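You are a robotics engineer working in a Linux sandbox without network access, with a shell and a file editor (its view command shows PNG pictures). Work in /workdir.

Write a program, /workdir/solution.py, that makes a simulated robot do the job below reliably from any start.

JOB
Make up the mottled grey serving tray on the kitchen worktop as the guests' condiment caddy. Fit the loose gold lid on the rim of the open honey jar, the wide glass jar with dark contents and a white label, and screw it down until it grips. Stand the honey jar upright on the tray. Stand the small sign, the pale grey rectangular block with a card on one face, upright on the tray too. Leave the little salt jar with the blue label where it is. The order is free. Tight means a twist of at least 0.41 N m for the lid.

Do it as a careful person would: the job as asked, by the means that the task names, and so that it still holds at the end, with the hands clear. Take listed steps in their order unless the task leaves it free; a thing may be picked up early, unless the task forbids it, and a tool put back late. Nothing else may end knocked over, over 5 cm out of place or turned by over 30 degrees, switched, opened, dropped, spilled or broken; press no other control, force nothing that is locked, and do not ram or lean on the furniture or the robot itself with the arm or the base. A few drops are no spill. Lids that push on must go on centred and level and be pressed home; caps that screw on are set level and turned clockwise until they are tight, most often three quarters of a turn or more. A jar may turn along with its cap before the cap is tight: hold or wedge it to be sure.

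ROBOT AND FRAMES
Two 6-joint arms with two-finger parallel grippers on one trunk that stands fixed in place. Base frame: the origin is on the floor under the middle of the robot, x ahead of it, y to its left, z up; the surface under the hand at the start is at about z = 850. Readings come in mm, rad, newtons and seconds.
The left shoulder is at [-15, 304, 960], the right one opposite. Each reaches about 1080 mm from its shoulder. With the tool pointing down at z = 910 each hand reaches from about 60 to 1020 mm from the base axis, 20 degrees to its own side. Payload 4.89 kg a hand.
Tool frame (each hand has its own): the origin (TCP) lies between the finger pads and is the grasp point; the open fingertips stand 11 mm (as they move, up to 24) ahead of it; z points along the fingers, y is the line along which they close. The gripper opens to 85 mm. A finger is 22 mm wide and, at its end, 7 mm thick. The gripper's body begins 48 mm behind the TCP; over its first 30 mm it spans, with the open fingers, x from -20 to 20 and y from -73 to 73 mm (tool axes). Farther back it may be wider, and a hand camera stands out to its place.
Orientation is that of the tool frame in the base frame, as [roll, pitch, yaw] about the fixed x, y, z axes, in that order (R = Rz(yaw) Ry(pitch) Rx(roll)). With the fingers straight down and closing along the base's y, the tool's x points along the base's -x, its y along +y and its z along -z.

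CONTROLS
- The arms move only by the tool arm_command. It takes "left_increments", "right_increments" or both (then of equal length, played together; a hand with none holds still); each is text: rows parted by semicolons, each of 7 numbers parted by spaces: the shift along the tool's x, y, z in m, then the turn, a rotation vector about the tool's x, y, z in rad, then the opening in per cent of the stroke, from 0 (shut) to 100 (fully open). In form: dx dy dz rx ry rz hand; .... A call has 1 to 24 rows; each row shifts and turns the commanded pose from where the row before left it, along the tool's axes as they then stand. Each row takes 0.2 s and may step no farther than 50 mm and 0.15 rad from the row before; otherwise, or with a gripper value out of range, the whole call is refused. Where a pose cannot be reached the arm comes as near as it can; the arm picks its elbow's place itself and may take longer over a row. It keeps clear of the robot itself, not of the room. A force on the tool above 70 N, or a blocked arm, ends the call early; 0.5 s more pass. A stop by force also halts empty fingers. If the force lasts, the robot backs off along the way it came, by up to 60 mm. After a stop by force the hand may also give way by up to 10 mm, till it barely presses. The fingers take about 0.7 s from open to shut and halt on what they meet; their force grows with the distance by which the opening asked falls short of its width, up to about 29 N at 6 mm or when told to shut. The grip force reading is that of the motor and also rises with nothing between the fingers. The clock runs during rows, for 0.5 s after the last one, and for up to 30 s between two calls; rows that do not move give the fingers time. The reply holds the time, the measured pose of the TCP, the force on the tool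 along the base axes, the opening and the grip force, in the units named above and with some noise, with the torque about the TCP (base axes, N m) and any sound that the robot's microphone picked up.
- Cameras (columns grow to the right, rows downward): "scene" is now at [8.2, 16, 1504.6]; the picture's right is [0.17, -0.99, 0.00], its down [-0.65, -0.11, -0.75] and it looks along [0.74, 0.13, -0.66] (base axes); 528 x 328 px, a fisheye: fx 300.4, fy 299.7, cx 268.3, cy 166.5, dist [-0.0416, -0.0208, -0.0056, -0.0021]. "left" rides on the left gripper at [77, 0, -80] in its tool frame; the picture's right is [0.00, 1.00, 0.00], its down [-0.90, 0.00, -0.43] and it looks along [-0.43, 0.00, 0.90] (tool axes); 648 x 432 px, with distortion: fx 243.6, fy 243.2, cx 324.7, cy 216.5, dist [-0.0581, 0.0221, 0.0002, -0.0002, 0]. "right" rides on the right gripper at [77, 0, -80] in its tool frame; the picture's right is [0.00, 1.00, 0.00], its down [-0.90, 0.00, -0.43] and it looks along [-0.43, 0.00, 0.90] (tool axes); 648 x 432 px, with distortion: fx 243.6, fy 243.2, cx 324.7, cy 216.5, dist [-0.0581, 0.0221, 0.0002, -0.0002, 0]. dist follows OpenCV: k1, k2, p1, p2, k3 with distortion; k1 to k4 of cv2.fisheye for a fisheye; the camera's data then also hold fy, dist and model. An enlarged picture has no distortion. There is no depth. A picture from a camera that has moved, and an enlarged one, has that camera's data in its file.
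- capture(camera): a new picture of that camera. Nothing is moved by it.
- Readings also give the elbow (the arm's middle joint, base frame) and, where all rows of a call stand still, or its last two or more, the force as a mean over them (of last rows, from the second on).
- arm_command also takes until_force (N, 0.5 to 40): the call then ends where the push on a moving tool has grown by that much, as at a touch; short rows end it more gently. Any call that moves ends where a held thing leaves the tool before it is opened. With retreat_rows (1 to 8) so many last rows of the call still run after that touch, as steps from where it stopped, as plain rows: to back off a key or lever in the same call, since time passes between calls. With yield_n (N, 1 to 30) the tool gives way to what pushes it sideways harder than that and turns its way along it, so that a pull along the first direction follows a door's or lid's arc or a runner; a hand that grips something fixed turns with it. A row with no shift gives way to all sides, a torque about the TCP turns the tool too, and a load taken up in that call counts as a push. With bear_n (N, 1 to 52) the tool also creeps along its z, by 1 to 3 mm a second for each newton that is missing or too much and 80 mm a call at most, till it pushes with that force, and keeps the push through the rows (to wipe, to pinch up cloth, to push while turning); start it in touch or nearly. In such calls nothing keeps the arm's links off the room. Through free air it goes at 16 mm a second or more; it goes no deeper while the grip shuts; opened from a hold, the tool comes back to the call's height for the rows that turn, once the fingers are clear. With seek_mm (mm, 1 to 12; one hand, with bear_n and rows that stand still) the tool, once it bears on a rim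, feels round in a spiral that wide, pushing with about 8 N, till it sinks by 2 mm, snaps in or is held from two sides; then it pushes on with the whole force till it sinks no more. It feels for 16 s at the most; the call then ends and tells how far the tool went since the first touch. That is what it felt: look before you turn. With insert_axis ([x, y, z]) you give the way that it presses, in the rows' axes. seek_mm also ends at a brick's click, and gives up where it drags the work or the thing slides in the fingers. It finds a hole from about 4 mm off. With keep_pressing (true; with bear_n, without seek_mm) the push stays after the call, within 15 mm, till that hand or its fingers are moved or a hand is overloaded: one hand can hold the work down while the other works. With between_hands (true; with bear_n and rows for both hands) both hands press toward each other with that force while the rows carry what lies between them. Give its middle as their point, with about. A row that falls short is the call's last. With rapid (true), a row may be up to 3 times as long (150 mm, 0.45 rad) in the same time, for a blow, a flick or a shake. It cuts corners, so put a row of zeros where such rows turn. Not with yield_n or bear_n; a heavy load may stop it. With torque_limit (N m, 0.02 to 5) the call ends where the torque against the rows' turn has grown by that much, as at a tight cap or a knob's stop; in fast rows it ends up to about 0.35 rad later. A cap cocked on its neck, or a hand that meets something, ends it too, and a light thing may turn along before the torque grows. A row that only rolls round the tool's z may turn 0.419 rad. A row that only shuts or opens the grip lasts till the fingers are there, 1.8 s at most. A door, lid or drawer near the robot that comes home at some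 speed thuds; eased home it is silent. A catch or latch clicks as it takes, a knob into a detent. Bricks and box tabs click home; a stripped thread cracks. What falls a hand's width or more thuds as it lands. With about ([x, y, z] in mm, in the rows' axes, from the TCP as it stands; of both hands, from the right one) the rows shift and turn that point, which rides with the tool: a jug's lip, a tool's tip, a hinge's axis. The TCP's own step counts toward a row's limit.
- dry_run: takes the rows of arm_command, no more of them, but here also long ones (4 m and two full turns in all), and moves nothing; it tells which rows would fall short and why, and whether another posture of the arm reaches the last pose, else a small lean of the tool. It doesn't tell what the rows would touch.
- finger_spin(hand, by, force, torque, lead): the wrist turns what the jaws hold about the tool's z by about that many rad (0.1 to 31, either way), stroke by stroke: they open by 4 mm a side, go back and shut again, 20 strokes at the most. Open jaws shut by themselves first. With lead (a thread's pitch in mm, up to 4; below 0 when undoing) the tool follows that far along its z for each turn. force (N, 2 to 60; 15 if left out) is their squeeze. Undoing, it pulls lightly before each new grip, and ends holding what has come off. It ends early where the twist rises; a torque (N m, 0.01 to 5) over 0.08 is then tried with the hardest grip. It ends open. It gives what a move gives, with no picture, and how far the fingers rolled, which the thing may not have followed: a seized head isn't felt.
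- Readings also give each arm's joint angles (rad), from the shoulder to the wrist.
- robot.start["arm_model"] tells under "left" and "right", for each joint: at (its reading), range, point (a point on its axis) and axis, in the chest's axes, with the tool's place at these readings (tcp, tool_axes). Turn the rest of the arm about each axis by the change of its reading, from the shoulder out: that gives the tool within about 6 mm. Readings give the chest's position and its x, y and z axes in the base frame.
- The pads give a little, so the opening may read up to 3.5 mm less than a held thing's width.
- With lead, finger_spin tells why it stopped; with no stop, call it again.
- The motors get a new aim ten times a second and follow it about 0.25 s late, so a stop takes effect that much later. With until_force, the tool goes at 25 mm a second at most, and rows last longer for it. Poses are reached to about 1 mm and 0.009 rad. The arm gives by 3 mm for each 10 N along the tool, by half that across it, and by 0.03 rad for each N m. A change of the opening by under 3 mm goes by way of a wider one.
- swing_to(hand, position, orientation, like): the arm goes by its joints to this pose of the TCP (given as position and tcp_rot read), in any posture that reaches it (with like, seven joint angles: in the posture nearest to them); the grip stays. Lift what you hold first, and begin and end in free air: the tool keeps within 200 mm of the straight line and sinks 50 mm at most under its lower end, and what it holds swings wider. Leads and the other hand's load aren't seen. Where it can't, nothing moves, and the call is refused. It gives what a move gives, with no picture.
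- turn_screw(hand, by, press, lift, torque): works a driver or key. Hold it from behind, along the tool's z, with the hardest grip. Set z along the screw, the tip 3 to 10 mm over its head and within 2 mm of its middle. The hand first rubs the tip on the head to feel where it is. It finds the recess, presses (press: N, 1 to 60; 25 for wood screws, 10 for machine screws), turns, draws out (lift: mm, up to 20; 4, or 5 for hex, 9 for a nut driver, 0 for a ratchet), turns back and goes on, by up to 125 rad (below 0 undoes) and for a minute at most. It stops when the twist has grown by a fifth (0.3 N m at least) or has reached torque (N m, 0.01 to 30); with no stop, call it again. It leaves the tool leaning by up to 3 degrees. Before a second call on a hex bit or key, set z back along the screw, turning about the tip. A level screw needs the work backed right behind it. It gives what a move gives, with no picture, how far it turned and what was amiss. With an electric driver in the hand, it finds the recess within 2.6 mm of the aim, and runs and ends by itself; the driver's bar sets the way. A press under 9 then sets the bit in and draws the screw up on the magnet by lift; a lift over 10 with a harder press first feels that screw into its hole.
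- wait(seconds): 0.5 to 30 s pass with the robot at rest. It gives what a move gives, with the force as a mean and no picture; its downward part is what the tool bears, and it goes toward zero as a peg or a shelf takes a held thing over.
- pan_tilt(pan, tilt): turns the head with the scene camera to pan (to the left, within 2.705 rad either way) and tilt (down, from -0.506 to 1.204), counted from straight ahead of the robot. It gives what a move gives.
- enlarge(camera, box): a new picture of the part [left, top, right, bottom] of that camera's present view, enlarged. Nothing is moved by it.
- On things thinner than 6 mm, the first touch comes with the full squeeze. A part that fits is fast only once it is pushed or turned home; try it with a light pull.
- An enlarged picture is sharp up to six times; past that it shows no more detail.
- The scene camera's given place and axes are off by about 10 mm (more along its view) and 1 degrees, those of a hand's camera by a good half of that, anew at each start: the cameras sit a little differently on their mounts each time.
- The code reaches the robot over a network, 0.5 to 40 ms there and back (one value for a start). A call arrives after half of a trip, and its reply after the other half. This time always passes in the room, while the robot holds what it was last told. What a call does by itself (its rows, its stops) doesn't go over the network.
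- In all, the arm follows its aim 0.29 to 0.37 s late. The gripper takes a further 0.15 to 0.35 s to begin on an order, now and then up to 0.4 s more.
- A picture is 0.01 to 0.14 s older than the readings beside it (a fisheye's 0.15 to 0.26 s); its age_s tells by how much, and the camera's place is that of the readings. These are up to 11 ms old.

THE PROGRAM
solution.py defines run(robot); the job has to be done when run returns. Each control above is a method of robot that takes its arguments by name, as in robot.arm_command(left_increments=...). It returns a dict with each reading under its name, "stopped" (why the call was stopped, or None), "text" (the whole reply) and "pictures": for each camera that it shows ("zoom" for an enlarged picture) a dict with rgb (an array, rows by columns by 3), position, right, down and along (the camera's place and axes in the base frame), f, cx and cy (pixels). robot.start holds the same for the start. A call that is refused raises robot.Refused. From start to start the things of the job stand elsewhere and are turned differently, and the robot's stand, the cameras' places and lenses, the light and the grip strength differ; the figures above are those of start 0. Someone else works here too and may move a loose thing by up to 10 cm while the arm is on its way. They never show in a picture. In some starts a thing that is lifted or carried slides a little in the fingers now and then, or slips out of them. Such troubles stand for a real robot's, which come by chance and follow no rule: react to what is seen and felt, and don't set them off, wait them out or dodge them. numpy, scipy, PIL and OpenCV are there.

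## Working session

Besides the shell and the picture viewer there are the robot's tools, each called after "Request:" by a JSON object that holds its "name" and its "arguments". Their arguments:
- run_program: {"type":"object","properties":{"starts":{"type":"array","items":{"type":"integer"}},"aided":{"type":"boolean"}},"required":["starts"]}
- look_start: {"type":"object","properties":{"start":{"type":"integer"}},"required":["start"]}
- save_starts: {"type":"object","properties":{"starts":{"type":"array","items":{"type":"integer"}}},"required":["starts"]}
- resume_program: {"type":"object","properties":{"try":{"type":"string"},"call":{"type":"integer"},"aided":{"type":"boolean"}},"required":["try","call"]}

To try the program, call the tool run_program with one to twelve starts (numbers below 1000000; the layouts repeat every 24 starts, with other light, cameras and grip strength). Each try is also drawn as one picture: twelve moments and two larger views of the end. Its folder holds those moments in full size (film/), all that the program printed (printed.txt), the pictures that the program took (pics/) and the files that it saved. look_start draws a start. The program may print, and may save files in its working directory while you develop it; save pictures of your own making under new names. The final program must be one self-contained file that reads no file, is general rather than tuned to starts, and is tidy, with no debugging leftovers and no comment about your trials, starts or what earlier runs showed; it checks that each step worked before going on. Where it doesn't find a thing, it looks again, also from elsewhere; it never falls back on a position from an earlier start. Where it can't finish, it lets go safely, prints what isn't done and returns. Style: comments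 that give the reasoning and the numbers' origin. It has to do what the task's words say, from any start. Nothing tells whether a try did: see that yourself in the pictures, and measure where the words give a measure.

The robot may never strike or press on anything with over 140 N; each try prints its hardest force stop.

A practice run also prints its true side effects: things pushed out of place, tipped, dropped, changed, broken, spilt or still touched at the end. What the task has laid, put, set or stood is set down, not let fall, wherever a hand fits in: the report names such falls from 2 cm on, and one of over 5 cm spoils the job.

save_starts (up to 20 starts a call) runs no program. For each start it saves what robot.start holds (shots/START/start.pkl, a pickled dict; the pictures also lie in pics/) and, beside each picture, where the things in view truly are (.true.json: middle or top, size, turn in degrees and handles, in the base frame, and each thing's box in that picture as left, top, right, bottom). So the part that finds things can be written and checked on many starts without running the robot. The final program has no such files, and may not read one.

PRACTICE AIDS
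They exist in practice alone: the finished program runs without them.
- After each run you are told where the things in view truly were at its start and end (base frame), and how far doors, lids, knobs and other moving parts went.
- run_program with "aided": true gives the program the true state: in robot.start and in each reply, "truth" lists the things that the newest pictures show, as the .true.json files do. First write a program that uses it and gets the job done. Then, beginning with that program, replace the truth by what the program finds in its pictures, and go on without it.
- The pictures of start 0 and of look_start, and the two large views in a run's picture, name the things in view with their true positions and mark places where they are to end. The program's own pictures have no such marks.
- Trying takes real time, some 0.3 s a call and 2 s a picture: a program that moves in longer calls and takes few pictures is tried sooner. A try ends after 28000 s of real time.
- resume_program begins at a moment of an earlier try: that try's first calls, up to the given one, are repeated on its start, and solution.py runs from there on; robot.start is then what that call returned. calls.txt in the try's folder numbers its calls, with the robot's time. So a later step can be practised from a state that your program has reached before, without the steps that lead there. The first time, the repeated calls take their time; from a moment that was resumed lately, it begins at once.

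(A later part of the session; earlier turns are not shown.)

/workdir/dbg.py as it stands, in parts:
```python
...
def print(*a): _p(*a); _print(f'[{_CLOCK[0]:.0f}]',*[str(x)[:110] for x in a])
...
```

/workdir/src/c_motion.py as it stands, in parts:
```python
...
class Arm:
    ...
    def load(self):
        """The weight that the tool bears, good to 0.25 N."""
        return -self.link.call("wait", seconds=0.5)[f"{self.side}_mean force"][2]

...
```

View /workdir/runs/016_start16/film.png

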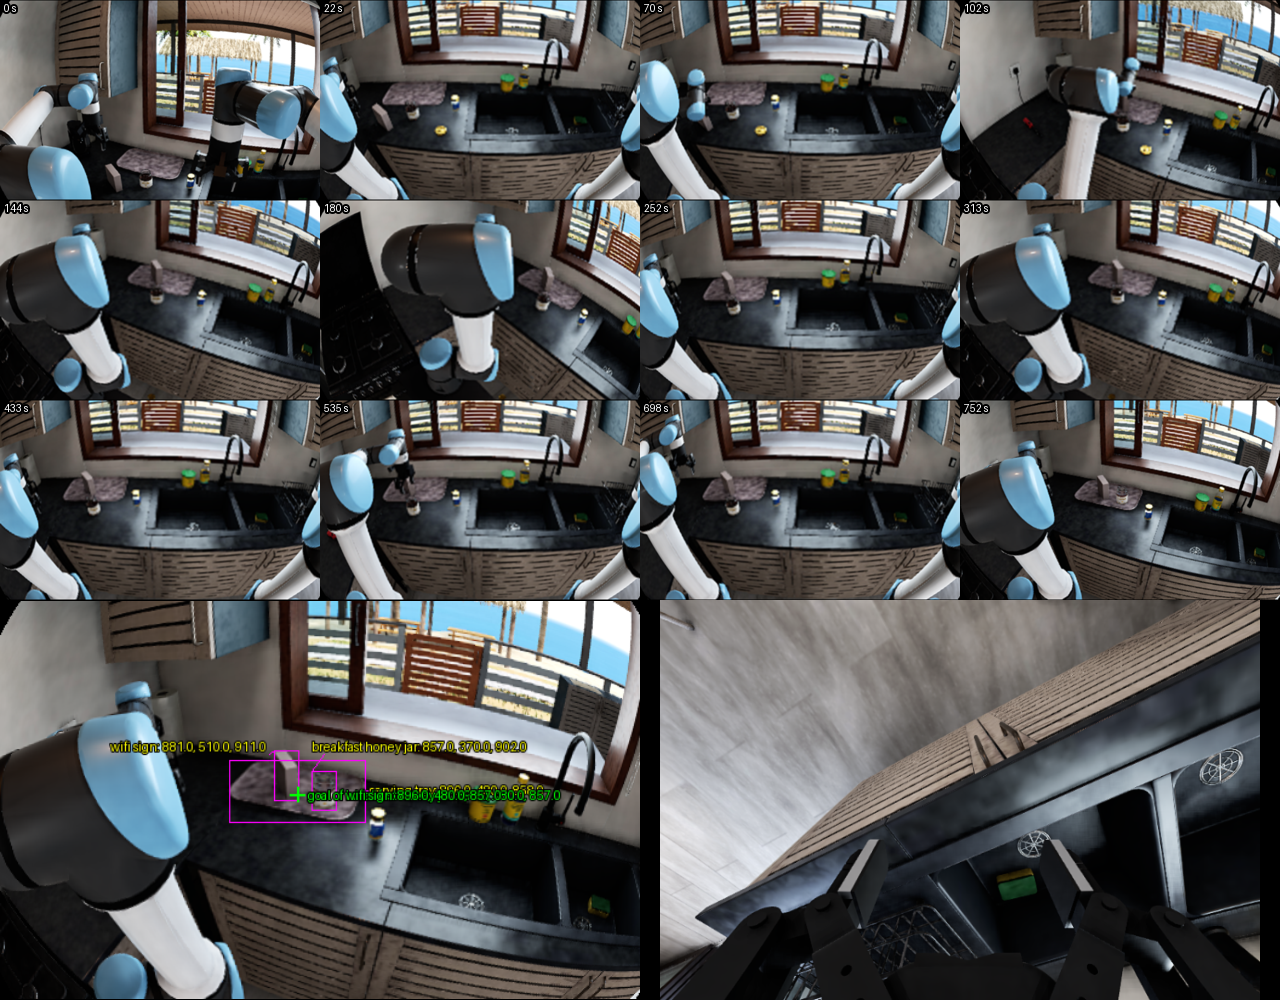

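```bash
cd /workdir && cat runs/016_start2/printed.txt; awk -F'[][]' '$2+0>100' runs/016_start2/log.txt | grep -v "twist\|fol#\|dis#" | cut -c1-300 | head -80; grep -l "TRUTH moved" runs/*/log.txt; grep -h "TRUTH moved" runs/01[3-6]*/log.txt | cut -c1-160 | head -30
```

```text
[186] Setback: the lid does not catch on the jar.
[699] Setback: the jar was held up on its way.
[783] Done.
cpu 29s views 31 twist 0.62 jar: margin 44 foot 854.0 tilt 0; sign: margin 60 foot 854.0 tilt 0; lid over jar 45.0 tilt 0
[ 110.5]   pinpoint lid -0.1,-0.9 ±0.8 cam [ 2.9 -0.1 -6.4  0.1 -0.2  0.1]
[ 116.3] take lid right tilt 0 ahead 0 heading -45 [ 650.9 -325.9  871. ]
[ 125.6]   took: gap 58.5 grip force 25.7 ahead -0.0 height 19.9
[ 133.9]   pinpoint jar 0.1,0.3 ±0.5 cam [ 3.   0.2 -6.3  0.2 -0.2  0.1]
[ 133.9] screw_on [ 858.1 -176.7  957.9]
[ 141.5]    arm r {'until_force': 3.0} at [ 858.6 -176.9  963.7] F [-0.1  1.3  1. ] M [0.03, -0.04, -0.01] gap 58.5 ose now lies on the row's line, as far along as the tool got
[ 143.0]    arm r {'bear_n': 9.0} at [ 858.5 -177.   963.5] F [0.9 1.5 9.4] M [0.2, -0.03, -0.03] gap 58.5 
[ 150.3]    arm r {'bear_n': 9.0, 'seek_mm': 4} at [ 861.3 -172.6  944.4] F [ 1.7 -0.4  2.2] M [-0.05, 0.02, 0.01] gap 57.0 d from two sides; the commanded pose is now the measured one
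[ 150.3] 
[ 155.0]    arm r {'bear_n': 9.0, 'torque_limit': 0.3} at [ 861.  -172.8  944.8] F [-0.9 -1.4  8.8] M [0.09, 0.09, 0.11] gap 57.0 
[ 159.7]    arm r {'bear_n': 9.0} at [ 862.2 -172.4  944.5] F [ 0.6 -0.4  9.5] M [0.07, -0.04, -0.11] gap 57.0 
[ 161.2]   screw_on -> False {'lid': ([861.0, -172.0, 1010.0], -17.0, 1), 'jar': ([862.0, -174.0, 898.0], -34.0, 0), 'sign': ([1021.0, -242.0, 911.0], -135.0, 0)}
[ 164.3]   pinpoint jar -0.9,-0.5 ±0.8 cam [ 3.   0.1 -6.3  0.2 -0.2  0.1]
[ 164.3] screw_on [ 861.  -174.5  957.9]
[ 173.4]   screw_on -> False {'lid': ([861.0, -174.0, 1021.0], -17.0, 1), 'jar': ([862.0, -174.0, 898.0], -34.0, 0), 'sign': ([1021.0, -242.0, 911.0], -135.0, 0)}
[ 176.4]   pinpoint jar -0.7,-0.6 ±0.6 cam [ 3.   0.2 -6.4  0.2 -0.2  0.1]
[ 176.4] screw_on [ 861.2 -174.6  957.9]
[ 185.9]   screw_on -> False {'lid': ([861.0, -173.0, 1019.0], -17.0, 1), 'jar': ([862.0, -174.0, 898.0], -34.0, 0), 'sign': ([1021.0, -242.0, 911.0], -135.0, 0)}
[ 185.9] Setback: the lid does not catch on the jar.
[ 185.9] make_safe 
[ 185.9] put_down 
[ 193.4] touch_down 
[ 197.7]    arm r {'until_force': 5.0} at [ 651.3 -327.1  869. ] F [ 0.7 -0.9  0.3] M [-0.05, 0.03, -0.01] gap 58.7 ose now lies on the row's line, as far along as the tool got
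[ 197.7]   touch_down -> 849.1 {'lid': ([651.0, -327.0, 891.0], -44.0, 2), 'jar': ([862.0, -174.0, 898.0], -34.0, 0), 'sign': ([1021.0, -242.0, 911.0], -135.0, 0)}
[ 199.0]    TRUTH moved lid [651.0, -327.0, 891.0] -> [640.0, -333.0, 857.0] yaw -44.0 -42.0
[ 210.3] survey 
[ 217.2] fit_lid 
[ 217.2] pick_lid 
[ 224.6]   pinpoint lid -0.4,-1.1 ±0.8 cam [ 3.2  0.2 -6.1  0.2 -0.3  0.1]
[ 230.6] take lid right tilt 0 ahead 0 heading -45 [ 639.6 -333.1  871. ]
[ 238.8]   took: gap 58.7 grip force 25.7 ahead 0.8 height 20.3
[ 248.2]   pinpoint jar -0.6,-0.5 ±0.6 cam [ 3.3  0.5 -6.2  0.3 -0.3  0.1]
[ 248.2] screw_on [ 862.2 -174.8  958.3]
[ 256.2]    arm r {'until_force': 3.0} at [ 862.3 -174.4  962.4] F [ 0.   0.2 -0.3] M [0.0, 0.03, 0.0] gap 58.1 ose now lies on the row's line, as far along as the tool got
[ 257.7]    arm r {'bear_n': 9.0} at [ 862.3 -174.5  948.6] F [-0.2 -0.3  3. ] M [0.0, -0.02, 0.01] gap 58.2 
[ 262.4]    arm r {'bear_n': 9.0, 'torque_limit': 0.3} at [ 862.5 -174.8  945.5] F [ 0.5 -0.3  9.3] M [0.01, 0.0, 0.11] gap 57.1 
[ 262.4]   screw_on -> True {'lid': ([862.0, -175.0, 967.0], 45.0, 2), 'jar': ([862.0, -175.0, 898.0], 36.0, 0), 'sign': ([1021.0, -242.0, 911.0], -135.0, 0)}
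[ 264.5]    TRUTH moved lid [862.0, -175.0, 967.0] -> [862.0, -175.0, 945.0] yaw 45.0 45.0
[ 266.6] tighten 
[ 278.6]   pinpoint jar -0.3,-1.4 ±0.8 cam [ 3.2  0.5 -6.2  0.3 -0.3  0.1]
[ 300.4]    swi l  at [ 610.2  240.9 1095.5] F [1. 0. 0.] M [-0.01, 0.0, 0.02] gap 85.2 
[ 647.2]   wring -> 0.6174999999999999 {'lid': ([862.0, -176.0, 943.0], 142.0, 0), 'jar': ([862.0, -176.0, 898.0], 34.0, 0), 'sign': ([1021.0, -242.0, 911.0], -135.0, 0)}
[ 667.3]    swi l  at [ 459.6  420.2 1095. ] F [0.  0.1 0.8] M [0.01, 0.0, 0.01] gap 84.8 
[ 669.4]   tighten -> None {'lid': ([862.0, -176.0, 943.0], 143.0, 0), 'jar': ([862.0, -176.0, 898.0], 35.0, 0), 'sign': ([1021.0, -242.0, 911.0], -135.0, 0)}
[ 669.4] stand_on_tray jar 
[ 677.3]    load 0.09
[ 677.3] take jar right tilt -28 ahead 0 heading -120 [ 861.7 -176.4  918.4]
[ 687.7]   took: gap 69.6 grip force 25.6 ahead 0.4 height 68.8
[ 688.9]    TRUTH moved lid [861.0, -175.0, 943.0] -> [863.0, -176.0, 969.0] yaw 143.0 143.0
[ 693.8]    TRUTH moved lid [863.0, -176.0, 969.0] -> [884.0, -268.0, 970.0] yaw 143.0 143.0
[ 694.9]    load 4.64
[ 699.4]    TRUTH moved lid [884.0, -268.0, 970.0] -> [904.0, -350.0, 970.0] yaw 143.0 145.0
[ 699.4]    arm r {'until_force': 2.0} at [ 903.5 -351.   947.4] F [ 0.4  0.1 -4.8] M [0.02, -0.01, 0.04] gap 69.5 ose now lies on the row's line, as far along as the tool got
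[ 699.4] Setback: the jar was held up on its way.
[ 699.4] make_safe 
[ 699.4] put_down 
[ 700.7]    TRUTH moved lid [904.0, -350.0, 970.0] -> [902.0, -352.0, 999.0] yaw 145.0 145.0
[ 703.6]    TRUTH moved lid [902.0, -352.0, 999.0] -> [860.0, -175.0, 999.0] yaw 145.0 145.0
[ 703.6] touch_down 
[ 709.1]    TRUTH moved lid [860.0, -175.0, 999.0] -> [861.0, -174.0, 953.0] yaw 145.0 145.0
[ 711.2]    TRUTH moved lid [861.0, -174.0, 953.0] -> [861.0, -174.0, 943.0] yaw 145.0 145.0
[ 711.2]    arm r {'until_force': 5.0} at [ 861.2 -174.6  919.8] F [ 0.3 -1.  -1.8] M [0.03, 0.04, -0.05] gap 69.5 ose now lies on the row's line, as far along as the tool got
[ 711.2]   touch_down -> 851.0 {'lid': ([861.0, -174.0, 943.0], 145.0, 0), 'jar': ([861.0, -174.0, 898.0], 38.0, 0), 'sign': ([1021.0, -242.0, 911.0], -135.0, 0)}
[ 725.3] stand_on_tray jar 
[ 731.6]    load -0.05
[ 731.6] take jar right tilt -28 ahead 0 heading -120 [ 861.1 -174.9  918.4]
[ 741.1]   took: gap 69.2 grip force 26.2 ahead -0.9 height 68.3
[ 742.4]    TRUTH moved lid [861.0, -174.0, 943.0] -> [860.0, -174.0, 972.0] yaw 145.0 145.0
[ 747.2]    TRUTH moved lid [860.0, -174.0, 972.0] -> [882.0, -270.0, 970.0] yaw 145.0 146.0
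[ 748.3]    load 4.76
[ 753.2]    TRUTH moved lid [882.0, -269.0, 970.0] -> [905.0, -360.0, 971.0] yaw 146.0 146.0
[ 754.2]    load 4.34
[ 758.9]    TRUTH moved lid [905.0, -360.0, 971.0] -> [996.0, -374.0, 972.0] yaw 146.0 130.0
[ 759.9]    load 4.50
[ 763.2] touch_down 
[ 767.7]    TRUTH moved lid [996.0, -374.0, 972.0] -> [996.0, -373.0, 947.0] yaw 130.0 130.0
[ 767.7]    arm r {'until_force': 5.0} at [ 996.  -373.6  922.4] F [ 0.1 -0.4 -2.1] M [0.05, 0.0, 0.0] gap 68.7 ose now lies on the row's line, as far along as the tool got
[ 767.7]   touch_down -> 854.1 {'lid': ([996.0, -373.0, 947.0], 130.0, 0), 'jar': ([996.0, -374.0, 902.0], 23.0, 0), 'sign': ([1021.0, -242.0, 911.0], -135.0, 0)}
[ 772.3] last_look 
[ 780.4] make_safe 
runs/016_start2/log.txt
runs/016_start21/log.txt
runs/016_start6/log.txt
[ 199.0]    TRUTH moved lid [651.0, -327.0, 891.0] -> [640.0, -333.0, 857.0] yaw -44.0 -42.0
[ 264.5]    TRUTH moved lid [862.0, -175.0, 967.0] -> [862.0, -175.0, 945.0] yaw 45.0 45.0
[ 688.9]    TRUTH moved lid [861.0, -175.0, 943.0] -> [863.0, -176.0, 969.0] yaw 143.0 143.0
[ 693.8]    TRUTH moved lid [863.0, -176.0, 969.0] -> [884.0, -268.0, 970.0] yaw 143.0 143.0
[ 699.4]    TRUTH moved lid [884.0, -268.0, 970.0] -> [904.0, -350.0, 970.0] yaw 143.0 145.0
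[ 700.7]    TRUTH moved lid [904.0, -350.0, 970.0] -> [902.0, -352.0, 999.0] yaw 145.0 145.0
[ 703.6]    TRUTH moved lid [902.0, -352.0, 999.0] -> [860.0, -175.0, 999.0] yaw 145.0 145.0
[ 709.1]    TRUTH moved lid [860.0, -175.0, 999.0] -> [861.0, -174.0, 953.0] yaw 145.0 145.0
[ 711.2]    TRUTH moved lid [861.0, -174.0, 953.0] -> [861.0, -174.0, 943.0] yaw 145.0 145.0
[ 742.4]    TRUTH moved lid [861.0, -174.0, 943.0] -> [860.0, -174.0, 972.0] yaw 145.0 145.0
[ 747.2]    TRUTH moved lid [860.0, -174.0, 972.0] -> [882.0, -270.0, 970.0] yaw 145.0 146.0
[ 753.2]    TRUTH moved lid [882.0, -269.0, 970.0] -> [905.0, -360.0, 971.0] yaw 146.0 146.0
[ 758.9]    TRUTH moved lid [905.0, -360.0, 971.0] -> [996.0, -374.0, 972.0] yaw 146.0 130.0
[ 767.7]    TRUTH moved lid [996.0, -374.0, 972.0] -> [996.0, -373.0, 947.0] yaw 130.0 130.0
[ 261.4]    TRUTH moved lid [609.0, 365.0, 943.0] -> [609.0, 365.0, 955.0] yaw 79.0 78.0
[ 266.1]    TRUTH moved lid [609.0, 365.0, 955.0] -> [701.0, 372.0, 955.0] yaw 78.0 78.0
[ 268.7]    TRUTH moved lid [701.0, 372.0, 955.0] -> [703.0, 371.0, 971.0] yaw 78.0 78.0
[ 273.4]    TRUTH moved lid [703.0, 371.0, 971.0] -> [772.0, 375.0, 971.0] yaw 78.0 79.0
[ 278.3]    TRUTH moved lid [772.0, 376.0, 971.0] -> [843.0, 379.0, 970.0] yaw 79.0 78.0
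[ 286.6]    TRUTH moved lid [843.0, 379.0, 970.0] -> [843.0, 379.0, 947.0] yaw 78.0 78.0
[ 303.4]    TRUTH moved lid [836.0, -67.0, 943.0] -> [836.0, -68.0, 954.0] yaw 43.0 43.0
[ 308.1]    TRUTH moved lid [836.0, -68.0, 954.0] -> [864.0, -155.0, 955.0] yaw 43.0 43.0
[ 310.8]    TRUTH moved lid [864.0, -155.0, 955.0] -> [864.0, -155.0, 971.0] yaw 43.0 43.0
[ 315.9]    TRUTH moved lid [864.0, -155.0, 971.0] -> [886.0, -227.0, 970.0] yaw 43.0 43.0
[ 320.8]    TRUTH moved lid [886.0, -227.0, 970.0] -> [910.0, -299.0, 970.0] yaw 43.0 43.0
[ 326.9]    TRUTH moved lid [910.0, -299.0, 970.0] -> [1010.0, -323.0, 970.0] yaw 43.0 28.0
[ 335.8]    TRUTH moved lid [1010.0, -323.0, 971.0] -> [1011.0, -323.0, 947.0] yaw 28.0 28.0
```

```bash
cd /workdir && for d in runs/01[0-6]*; do f=$d/log.txt; [ -f $f ] || f=$d/printed.txt; echo "== $d"; grep -A14 "take lid" $f | grep "take lid\|took\|until_force\|bear_n" | cut -c1-150 | head -7; done; ls runs/016_start2/pics | head -70 | tr '\n' ' '
```

```text
== runs/010_start10
== runs/011_start21
[ 216.7] take lid left tilt 0 ahead 0 heading 150 [591.3 230.5 872. ]
[ 224.0]    arm l {'until_force': 5.0} at [590.  230.7 871.6] F [ 0.1 -0.5 -0.1] M [0.02, 0.01, -0.01] gap 85.2 
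[ 227.6]   took: gap 58.9 grip force 42.6 ahead 0.2 height 21.6
[ 251.3]    arm l {'until_force': 3.0} at [604.8 360.4 967.3] F [-0.3 -0.1  1. ] M [0.01, -0.01, 0.01] gap 58.9 ose now lies on the row's line, as far
[ 252.8]    arm l {'bear_n': 9.0} at [604.9 360.3 967.1] F [-0.4  0.  10.4] M [-0.14, 0.24, -0.03] gap 58.9 
[ 256.5]    arm l {'bear_n': 9.0, 'seek_mm': 4} at [603.1 361.2 960.2] F [ 0.  -0.2  1.5] M [-0.12, 0.08, -0.03] gap 58.9 d from two sides; the comman
[ 261.2]    arm l {'bear_n': 9.0, 'torque_limit': 0.3} at [602.9 360.6 957. ] F [-1.3  0.3  5.5] M [0.17, 0.16, 0.12] gap 58.1 
== runs/011_start4
[ 223.4] take lid right tilt 0 ahead 0 heading 150 [ 686.5 -290.3  872. ]
[ 229.7]    arm r {'until_force': 5.0} at [ 685.7 -290.   872.7] F [-0.3  0.1 -1.3] M [0.03, -0.01, -0.03] gap 84.4 
[ 232.9]   took: gap 59.8 grip force 29.9 ahead -0.3 height 21.4
[ 257.3]    arm r {'until_force': 3.0} at [ 801.7 -128.9  959.9] F [ 0.  -0.6 -0.5] M [0.06, -0.03, 0.01] gap 59.8 ose now lies on the row's line, as 
[ 258.8]    arm r {'bear_n': 9.0} at [ 801.4 -129.2  959.8] F [-1.5 -1.4  8.7] M [0.13, 0.01, 0.03] gap 59.8 
[ 263.5]    arm r {'bear_n': 9.0, 'torque_limit': 0.3} at [ 801.7 -129.1  956.8] F [-1.4 -0.6  9.3] M [0.03, 0.09, 0.11] gap 59.8 
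== runs/012_start21
== runs/013_start0
[ 132.5] take lid right tilt 0 ahead 0 heading -105 [ 615.2 -289.6  872. ]
[ 138.9]    arm r {'until_force': 5.0} at [ 615.9 -289.8  873. ] F [ 1.1 -0.5  0.4] M [0.02, 0.0, 0.0] gap 85.0 
[ 142.2]   took: gap 59.4 grip force 28.9 ahead 0.2 height 21.9
[ 161.3]    arm r {'until_force': 3.0} at [ 715.3 -174.3  960.6] F [ 0.9  1.2 -0.1] M [-0.02, 0.03, 0.0] gap 59.4 ose now lies on the row's line, as f
[ 162.8]    arm r {'bear_n': 9.0} at [ 715.7 -174.6  960.6] F [-2.6  1.4  9.2] M [-0.13, 0.2, -0.04] gap 59.4 
[ 167.5]    arm r {'bear_n': 9.0, 'torque_limit': 0.3} at [ 716.3 -175.2  957.6] F [1.6 0.  8.3] M [-0.11, -0.13, 0.08] gap 59.4 
== runs/013_start1
[  91.4] take lid right tilt 0 ahead 0 heading -180 [ 615.4 -289.7  872. ]
[  99.0]    arm r {'until_force': 5.0} at [ 616.3 -290.1  872.6] F [-0.2  0.2  0.3] M [0.0, 0.01, -0.02] gap 85.3 
[ 102.3]   took: gap 58.9 grip force 32.0 ahead 0.6 height 21.8
[ 124.9]    arm r {'until_force': 3.0} at [ 698.7 -339.1  960.3] F [-0.6  1.3  1.2] M [-0.03, -0.01, 0.0] gap 58.9 ose now lies on the row's line, as 
[ 126.4]    arm r {'bear_n': 9.0} at [ 698.7 -339.   960.2] F [-2.4  1.1  8.4] M [-0.08, 0.1, 0.07] gap 58.9 
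[ 131.1]    arm r {'bear_n': 9.0, 'torque_limit': 0.3} at [ 699.4 -339.6  957.4] F [-1.6  0.9 11.4] M [0.04, 0.05, 0.1] gap 58.9 
== runs/013_start16
[ 101.6] take lid left tilt 0 ahead 0 heading -150 [590.6 228.7 872. ]
[ 107.8]    arm l {'until_force': 5.0} at [589.3 228.6 872.8] F [ 0.4 -0.7 -0.7] M [0.01, 0.01, 0.01] gap 85.2 
[ 111.0]   took: gap 58.8 grip force 29.4 ahead -1.0 height 21.8
[ 130.2]    arm l {'until_force': 3.0} at [692.7 412.2 965.7] F [ 0.7  0.6 -0.2] M [-0.01, 0.02, -0.05] gap 58.1 ose now lies on the row's line, as fa
[ 131.7]    arm l {'bear_n': 9.0} at [692.8 412.3 965.6] F [1.4 2.1 7.9] M [-0.02, -0.01, -0.06] gap 58.1 
[ 148.6]    arm l {'bear_n': 9.0, 'seek_mm': 4} at [693.  412.  965.2] F [-2.3 -0.7  9. ] M [0.11, -0.06, -0.04] gap 58.1 
[ 161.9]    arm l {'until_force': 3.0} at [691.6 409.1 965.6] F [ 0.4 -0.7 -0.9] M [0.05, -0.04, 0.02] gap 58.1 ose now lies on the row's line, as far
== runs/013_start2
[  92.0] take lid right tilt 0 ahead 0 heading 45 [ 650.7 -326.3  872. ]
[  98.2]    arm r {'until_force': 5.0} at [ 652.7 -325.8  873.1] F [ 0.  -0.1 -0.2] M [0.02, 0.03, 0.02] gap 85.3 
[ 101.9]   took: gap 59.6 grip force 25.9 ahead -1.5 height 22.0
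[ 135.1] take lid right tilt 0 ahead 0 heading -150 [ 709.9 -242.   872. ]
[ 141.4]    arm r {'until_force': 5.0} at [ 708.5 -241.   872.2] F [ 0.5 -0.4 -0.5] M [0.03, 0.01, 0.03] gap 85.2 
[ 144.7]   took: gap 59.3 grip force 25.6 ahead -0.8 height 21.5
[ 166.2]    arm r {'until_force': 3.0} at [ 856.  -176.2  959.7] F [ 0.2 -0.3  0. ] M [0.05, 0.01, 0.0] gap 58.7 ose now lies on the row's line, as fa
== runs/013_start21
[  82.1] take lid left tilt 0 ahead 0 heading -45 [590.7 230.5 872. ]
[  88.6]    arm l {'until_force': 5.0} at [590.4 230.6 871.9] F [ 0.  -0.8  0. ] M [-0.02, -0.02, 0.01] gap 85.2 
[  90.7]   took: gap 59.2 grip force 42.5 ahead -0.3 height 21.5
[ 106.6]    arm l {'until_force': 3.0} at [604.4 360.2 967.3] F [-0.2  0.4 -0.6] M [0.02, 0.03, 0.0] gap 58.9 ose now lies on the row's line, as far a
[ 108.1]    arm l {'bear_n': 9.0} at [604.7 359.8 959.8] F [-1.9 -1.2 13.4] M [0.03, 0.15, -0.02] gap 58.9 
[ 112.7]    arm l {'bear_n': 9.0, 'torque_limit': 0.3} at [604.6 359.9 957. ] F [-1.5  0.6  9.5] M [0.03, 0.04, 0.08] gap 58.4 
== runs/013_start3
[ 136.3] take lid right tilt 0 ahead 0 heading -180 [ 650.8 -255.1  872. ]
[ 142.5]    arm r {'until_force': 5.0} at [ 651.3 -256.1  871.7] F [-0.8 -0.4  0.5] M [0.0, -0.03, -0.02] gap 85.2 
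[ 145.5]   took: gap 59.0 grip force 39.8 ahead 0.3 height 21.8
[ 168.6]    arm r {'until_force': 3.0} at [ 832.8 -119.9  966.2] F [0.7 0.4 0.5] M [-0.01, -0.03, -0.02] gap 58.7 ose now lies on the row's line, as f
[ 170.0]    arm r {'bear_n': 9.0} at [ 832.3 -119.8  959.2] F [-2.6 -0.5  9.3] M [-0.06, 0.0, -0.03] gap 58.7 
[ 174.7]    arm r {'bear_n': 9.0, 'torque_limit': 0.3} at [ 833.1 -119.8  956.4] F [2.  0.2 7.6] M [-0.08, -0.14, 0.08] gap 58.7 
== runs/013_start4
[  88.2] take lid right tilt 0 ahead 0 heading 60 [ 686.3 -290.7  872. ]
[  94.4]    arm r {'until_force': 5.0} at [ 685.7 -289.9  871.6] F [0.4 0.3 0.1] M [-0.01, -0.01, 0.01] gap 85.1 
[  97.4]   took: gap 58.8 grip force 29.5 ahead -0.2 height 22.7
[ 125.8]    arm r {'until_force': 3.0} at [ 802.8 -129.4  968.7] F [ 0.4 -0.1  1. ] M [0.03, -0.01, -0.05] gap 58.8 ose now lies on the row's line, as
[ 127.3]    arm r {'bear_n': 9.0} at [ 802.9 -129.4  961.5] F [-0.4 -1.5  0.3] M [0.0, -0.02, 0.02] gap 58.8 
[ 132.0]    arm r {'bear_n': 9.0, 'torque_limit': 0.3} at [ 803.2 -129.   958.3] F [-1.  -0.4  9.3] M [-0.01, 0.06, 0.1] gap 58.8 
== runs/013_start6
[ 190.2] take lid right tilt 0 ahead 0 heading -165 [ 650.7 -254.9  872. ]
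[ 196.4]    arm r {'until_force': 5.0} at [ 652.  -255.5  871. ] F [0.3 0.  0.4] M [-0.01, 0.01, 0.02] gap 85.2 
[ 199.6]   took: gap 58.9 grip force 20.4 ahead 0.2 height 21.9
[ 221.8]    arm r {'until_force': 3.0} at [833.6 -68.4 960.4] F [-1.2 -0.3  0.5] M [0.08, 0.03, -0.01] gap 58.9 ose now lies on the row's line, as far
[ 223.3]    arm r {'bear_n': 9.0} at [833.5 -68.6 960.3] F [-1.7 -1.   8.6] M [0.09, 0.04, 0.0] gap 58.9 
[ 228.0]    arm r {'bear_n': 9.0, 'torque_limit': 0.3} at [833.1 -68.3 957.1] F [-0.5 -0.4 10.2] M [-0.02, 0.05, 0.11] gap 58.9 
== runs/014_start21
== runs/015_start21
== runs/016_start16
[ 120.3] take lid left tilt 0 ahead 0 heading -45 [590.7 229.3 871. ]
[ 128.6]   took: gap 59.4 grip force 28.9 ahead -0.7 height 21.1
== runs/016_start2
[ 116.3] take lid right tilt 0 ahead 0 heading -45 [ 650.9 -325.9  871. ]
[ 125.6]   took: gap 58.5 grip force 25.7 ahead -0.0 height 19.9
[ 141.5]    arm r {'until_force': 3.0} at [ 858.6 -176.9  963.7] F [-0.1  1.3  1. ] M [0.03, -0.04, -0.01] gap 58.5 ose now lies on the row's line, as
[ 143.0]    arm r {'bear_n': 9.0} at [ 858.5 -177.   963.5] F [0.9 1.5 9.4] M [0.2, -0.03, -0.03] gap 58.5 
[ 150.3]    arm r {'bear_n': 9.0, 'seek_mm': 4} at [ 861.3 -172.6  944.4] F [ 1.7 -0.4  2.2] M [-0.05, 0.02, 0.01] gap 57.0 d from two sides; the comm
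[ 155.0]    arm r {'bear_n': 9.0, 'torque_limit': 0.3} at [ 861.  -172.8  944.8] F [-0.9 -1.4  8.8] M [0.09, 0.09, 0.11] gap 57.0 
[ 159.7]    arm r {'bear_n': 9.0} at [ 862.2 -172.4  944.5] F [ 0.6 -0.4  9.5] M [0.07, -0.04, -0.11] gap 57.0 
== runs/016_start21
[ 103.0] take lid left tilt 0 ahead 0 heading -45 [590.9 230.3 871. ]
[ 111.5]   took: gap 59.1 grip force 43.1 ahead 0.6 height 20.4
[ 127.8]    arm l {'until_force': 3.0} at [603.7 361.6 965.4] F [ 0.5 -1.   1.1] M [0.02, 0.04, -0.02] gap 58.3 ose now lies on the row's line, as far
[ 129.3]    arm l {'bear_n': 9.0} at [604.  361.5 965. ] F [-0.9  0.1  8.8] M [-0.18, 0.01, -0.06] gap 58.3 
[ 137.0]    arm l {'bear_n': 9.0, 'seek_mm': 4} at [606.  364.8 958.2] F [0.  0.  0.7] M [-0.08, 0.0, 0.0] gap 58.3 d from two sides; the commanded po
[ 141.7]    arm l {'bear_n': 9.0, 'torque_limit': 0.3} at [607.2 365.  955.4] F [3.6 0.3 8.1] M [-0.18, -0.23, 0.13] gap 58.9 
== runs/016_start6
[ 133.3] take lid right tilt 0 ahead 0 heading -45 [ 650.8 -255.2  871. ]
[ 141.2]   took: gap 58.5 grip force 21.0 ahead 0.2 height 21.0
[ 155.8]    arm r {'until_force': 3.0} at [832.9 -68.3 966.8] F [-0.1 -0.4  0.7] M [-0.01, -0.03, 0.02] gap 58.5 ose now lies on the row's line, as fa
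[ 157.2]    arm r {'bear_n': 9.0} at [832.8 -68.4 964.3] F [-1.2 -0.7  6.1] M [-0.09, -0.12, -0.03] gap 58.5 
[ 174.1]    arm r {'bear_n': 9.0, 'seek_mm': 4} at [834.5 -66.8 959.3] F [-3.5  1.8  9.4] M [0.0, 0.17, -0.02] gap 58.5 
[ 178.8]    arm r {'bear_n': 9.0, 'torque_limit': 0.3} at [837.3 -67.1 956.2] F [2.1 1.7 9.3] M [-0.18, -0.42, 0.11] gap 58.5 
000_left.json 000_left.png 000_right.json 000_right.png 000_scene.json 000_scene.png 006_scene.json 006_scene.png 009_zoom.json 009_zoom.png 013_right.json 013_right.png 016_right.json 016_right.png 021_right.json 021_right.png 026_right.json 026_right.png 031_right.json 031_right.png 035_right.json 035_right.png 055_right.json 055_right.png 058_zoom.json 058_zoom.png 066_right.json 066_right.png 074_right.json 074_right.png 079_right.json 079_right.png 092_right.json 092_right.png 107_right.json 107_right.png 115_right.json 115_right.png 135_zoom.json 135_zoom.png 138_right.json 138_right.png 143_right.json 143_right.png 148_right.json 148_right.png 159_right.json 159_right.png 174_right.json 174_right.png 177_right.json 177_right.png 193_left.json 193_left.png 534_right.json 534_right.png 557_right.json 557_right.png 560_right.json 560_right.png 575_right.json 575_right.png 578_zoom.json 578_zoom.png 584_right.json 584_right.png 589_zoom.json 589_zoom.png 
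```

```bash
cd /workdir && cat mont.py; python3 mont.py /tmp/m.png 2 640 runs/016_start2/pics/092_right.png runs/016_start2/pics/107_right.png runs/016_start2/pics/159_right.png $(ls runs/016_start6/pics/*right.png | sed -n 14p); sed -n 80,112p runs/016_start2/calls.txt | tr '\n' ';'; ls runs/016_start2
```

```text
import sys, cv2, numpy as np
# usage: mont.py out cols width files...
out,cols,w=sys.argv[1],int(sys.argv[2]),int(sys.argv[3])
ims=[]
for f in sys.argv[4:]:
    im=cv2.imread(f); im=cv2.resize(im,(w,int(im.shape[0]*w/im.shape[1])),interpolation=cv2.INTER_AREA)
    cv2.putText(im,'/'.join(f.split('/')[-3:]).replace('/pics','')[-34:],(3,14),0,0.45,(0,255,255),1); ims.append(im)
rows=[]
for i in range(0,len(ims),cols):
    r=ims[i:i+cols]; h=max(m.shape[0] for m in r)
    r=[np.pad(m,((0,h-m.shape[0]),(0,0),(0,0))) for m in r]+[np.zeros((h,w,3),np.uint8)]*(cols-len(r))
    rows.append(np.hstack(r))
cv2.imwrite(out,np.vstack(rows))
80 143.0 s arm_command;81 150.3 s arm_command;82 155.0 s arm_command;83 159.7 s arm_command;84 161.2 s arm_command;85 163.3 s arm_command;86 164.3 s wait;87 164.3 s capture;88 166.9 s arm_command;89 168.0 s arm_command;90 171.9 s arm_command;91 173.4 s arm_command;92 175.4 s arm_command;93 176.4 s wait;94 176.4 s capture;95 179.4 s arm_command;96 180.5 s arm_command;97 184.4 s arm_command;98 185.9 s arm_command;99 187.8 s arm_command;100 190.9 s arm_command;101 193.4 s arm_command;102 197.7 s arm_command;103 199.0 s arm_command;104 201.1 s arm_command;105 202.0 s arm_command;106 202.9 s arm_command;107 205.0 s arm_command;108 210.3 s arm_command;109 211.4 s pan_tilt;110 212.4 s wait;111 212.4 s enlarge;112 216.2 s arm_command;calls.txt
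film
film.png
log.txt
pics
printed.txt
solution.py
v001.pkl
v002.pkl
v003.pkl
v004.pkl
v005.pkl
v006.pkl
v007.pkl
v008.pkl
v009.pkl
v010.pkl
v011.pkl
v012.pkl
v013.pkl
v014.pkl
v015.pkl
v016.pkl
v017.pkl
v018.pkl
v019.pkl
v020.pkl
v021.pkl
v022.pkl
v023.pkl
v024.pkl
v025.pkl
v026.pkl
v027.pkl
v028.pkl
v029.pkl
v030.pkl
v031.pkl
```

View /tmp/m.png

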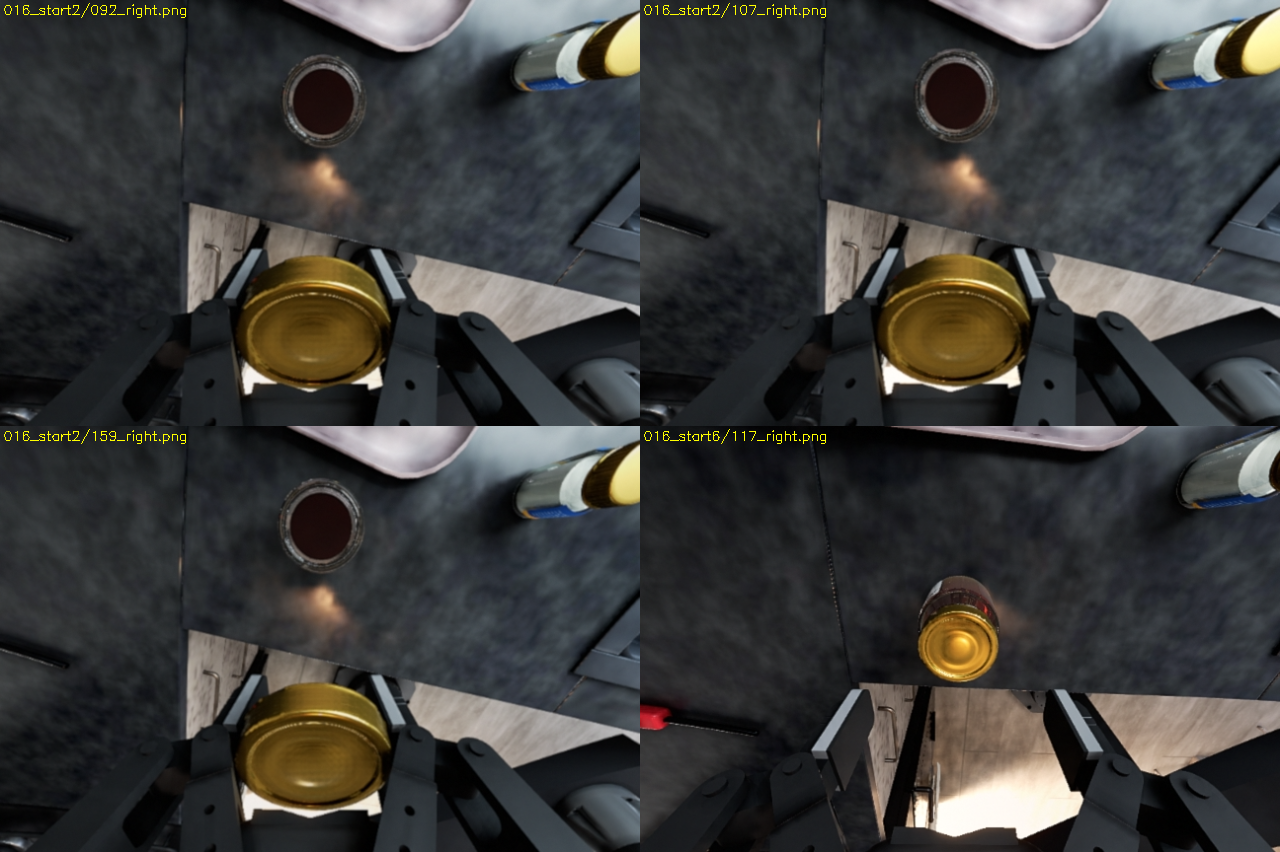

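```bash
cd /workdir && cat > /tmp/vt.py <<'E'
import pickle,sys,glob,cv2,numpy as np
d=sys.argv[1]
for f in sorted(glob.glob(d+'/v*.pkl')):
    v=pickle.load(open(f,'rb'))
    if v['held'] and v['held']['kind']=='lid':
        s=v['camera']; t=v['truth']['lid']
        print(f[-8:],v['t'],s,v['read'].get(s+'_position'),v['read'].get(s+'_finger_gap'),t['centre'],t['tilt'],'lid centre - TCP',round(t['centre'][2]-v['read'][s+'_position'][2],1))
        cv2.imwrite('/tmp/'+d.split('/')[-1]+f[-8:-4]+'.png',v['pic']['rgb'][...,::-1])
E
for r in 016_start2 016_start6 016_start21; do python3 /tmp/vt.py runs/$r; done; sed -n 66,80p runs/016_start2/calls.txt | tr '\n' ';'
```

```text
v014.pkl 133.9 right [792.2, -134.0, 1040.1] 58.5 [792.0, -134.0, 1062.0] 1 lid centre - TCP 21.9
v015.pkl 164.3 right [789.3, -135.2, 1041.1] 57.9 [789.0, -135.0, 1062.0] 1 lid centre - TCP 20.9
v016.pkl 176.4 right [793.7, -133.6, 1039.8] 58.2 [793.0, -133.0, 1061.0] 1 lid centre - TCP 21.2
v021.pkl 248.2 right [794.0, -132.6, 1037.6] 58.1 [794.0, -132.0, 1060.0] 2 lid centre - TCP 22.4
v015.pkl 149.5 right [757.9, -46.6, 1043.4] 58.5 [757.0, -47.0, 1030.0] 0 lid centre - TCP -13.4
v012.pkl 118.9 left [530.7, 382.3, 1043.6] 58.3 [530.0, 382.0, 1031.0] 0 lid centre - TCP -12.6
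66 117.5 s arm_command;67 118.6 s arm_command;68 122.3 s arm_command;69 123.4 s arm_command;70 125.6 s arm_command;71 126.8 s arm_command;72 129.2 s arm_command;73 132.9 s arm_command;74 133.9 s wait;75 133.9 s capture;76 136.5 s arm_command;77 137.6 s arm_command;78 138.7 s arm_command;79 141.5 s arm_command;80 143.0 s arm_command;
```

```bash
cd /workdir && cat > solution.py <<'E'
import numpy as np
def run(robot):
    def show(tag,r):
        t=[x for x in r.get('truth') or [] if x['name']=='lid' and x['size'][0]>50]
        print(tag,r.get('time_s'),r['right_position'],r['right_tcp_rot'],'gap',r['right_finger_gap'],'F',r['right_force'],'grip',r['right_grip_force'],[(x['centre'],x['tilt']) for x in t],r.get('stopped'))
    show('start',robot.start)
    r=robot.arm_command(right_increments='0 0 0 0 0 0 0'); show('shut',r)
    robot.capture(camera='right')
    for k in range(5):
        r=robot.arm_command(right_increments='0 0 -0.006 0 0 0 0'); show('up',r)
    for k in range(3):
        r=robot.arm_command(right_increments='0 0 -0.018 0 0 0 0;0 0 -0.018 0 0 0 0'); show('up',r)
    robot.capture(camera='right')
E
```

```text
(no output)
```

Request:
{"name": "resume_program", "arguments": {"try": "016_start2", "call": 69, "aided": true}}

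```text
start 2: the program ran to its end; ended at 135 s after 11 calls; force stops 0; side effects: breakfast honey/cap is still touched; picture: runs/017_start2/film.png
truly, at the start (base frame, mm): breakfast honey jar middle [858.0, -177.0, 898.0], turned -36.0 degrees; serving tray middle [1072.0, -257.0, 858.0], turned 128.0 degrees; wifi sign middle [916.0, -23.0, 907.0], turned -107.0 degrees; lid middle [651.0, -325.0, 857.0], turned -45.0 degrees; salt jar middle [783.0, -376.0, 892.0], turned -45.0 degrees
truly, at the end (base frame, mm): breakfast honey jar middle [858.0, -177.0, 898.0], turned -36.0 degrees; serving tray middle [1072.0, -257.0, 858.0], turned 128.0 degrees; wifi sign middle [1021.0, -241.0, 911.0], turned -136.0 degrees; lid middle [651.0, -327.0, 1006.0], turned -44.0 degrees; salt jar middle [783.0, -376.0, 892.0], turned -45.0 degrees; back left burner knob middle [318.0, 509.0, 760.0], turned to 0.0 degrees (shut 0.0, open 160.0); back right burner knob middle [361.0, 467.0, 760.0], turned to 0.0 degrees (shut 0.0, open 160.0); front left burner knob middle [276.0, 552.0, 760.0], turned to 0.0 degrees (shut 0.0, open 160.0); front right burner knob middle [403.0, 424.0, 760.0], turned to 0.0 degrees (shut 0.0, open 160.0); oven timer middle [233.0, 594.0, 760.0], turned to 0.0 degrees (shut 0.0, open 200.0); oven dial middle [191.0, 637.0, 760.0], turned to 0.0 degrees (shut 0.0, open 190.0); glass hob lid middle [672.0, 927.0, 1175.0], turned to 90.0 degrees (shut 0.0, open 90.0)
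truly, parts that move: back left burner knob turns from 0 (shut) to 160 (open) degrees: 0 at the start, 0 to 0 on the way, 0 at the end; back right burner knob turns from 0 (shut) to 160 (open) degrees: 0 at the start, 0 to 0 on the way, 0 at the end; front left burner knob turns from 0 (shut) to 160 (open) degrees: 0 at the start, 0 to 0 on the way, 0 at the end; front right burner knob turns from 0 (shut) to 160 (open) degrees: 0 at the start, 0 to 0 on the way, 0 at the end; oven timer turns from 0 (shut) to 200 (open) degrees: 0 at the start, 0 to 0 on the way, 0 at the end; oven dial turns from 0 (shut) to 190 (open) degrees: 0 at the start, 0 to 0 on the way, 0 at the end; glass hob lid turns from 0 (shut) to 90 (open) degrees: 90 at the start, 90 to 90 on the way, 90 at the end; kitchen tap spout turns from 0 (shut) to 60 (open) degrees: 0 at the start, 0 to 0 on the way, 0 at the end
start 123.7 [650.4, -326.2, 870.5] [3.14, 0.005, -0.78] gap 85.3 F [-0.7, 0.1, 0.3] grip 0.0 [([651.0, -325.0, 857.0], 0)] None
shut 126.1 [650.4, -326.2, 870.6] [3.14, 0.005, -0.78] gap 58.7 F [0.4, -0.4, 0.3] grip 25.2 [([650.0, -326.0, 857.0], 0)] None
up 127.0 [650.5, -326.2, 876.7] [3.14, 0.005, -0.78] gap 58.7 F [0.0, 0.4, -0.5] grip 25.7 [([650.0, -326.0, 863.0], 0)] None
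up 127.9 [650.4, -327.1, 883.0] [3.14, 0.005, -0.78] gap 58.7 F [0.2, 0.0, 0.9] grip 25.9 [([650.0, -327.0, 869.0], 0)] None
up 128.8 [650.5, -325.9, 889.2] [3.14, 0.005, -0.78] gap 58.7 F [0.3, -0.3, -0.1] grip 23.5 [([650.0, -326.0, 912.0], 0)] None
up 130.3 [651.6, -325.7, 894.4] [3.14, 0.005, -0.78] gap 58.7 F [-0.3, 0.1, 0.8] grip 24.2 [([651.0, -325.0, 892.0], 4)] None
up 131.2 [651.3, -325.8, 899.8] [3.14, 0.005, -0.78] gap 58.7 F [0.1, -0.1, 0.3] grip 25.2 [([651.0, -325.0, 897.0], 4)] None
up 132.3 [651.1, -325.8, 937.5] [3.14, 0.005, -0.78] gap 58.7 F [-0.5, 0.2, 0.3] grip 26.1 [([651.0, -325.0, 935.0], 4)] None
up 133.4 [652.4, -326.1, 973.9] [3.14, 0.005, -0.78] gap 58.7 F [-0.4, -0.3, -0.7] grip 25.8 [([652.0, -326.0, 971.0], 4)] None
up 134.5 [651.7, -327.6, 1007.8] [3.14, 0.005, -0.78] gap 58.7 F [-0.4, -0.4, -0.1] grip 25.3 [([651.0, -327.0, 1006.0], 4)] None
```

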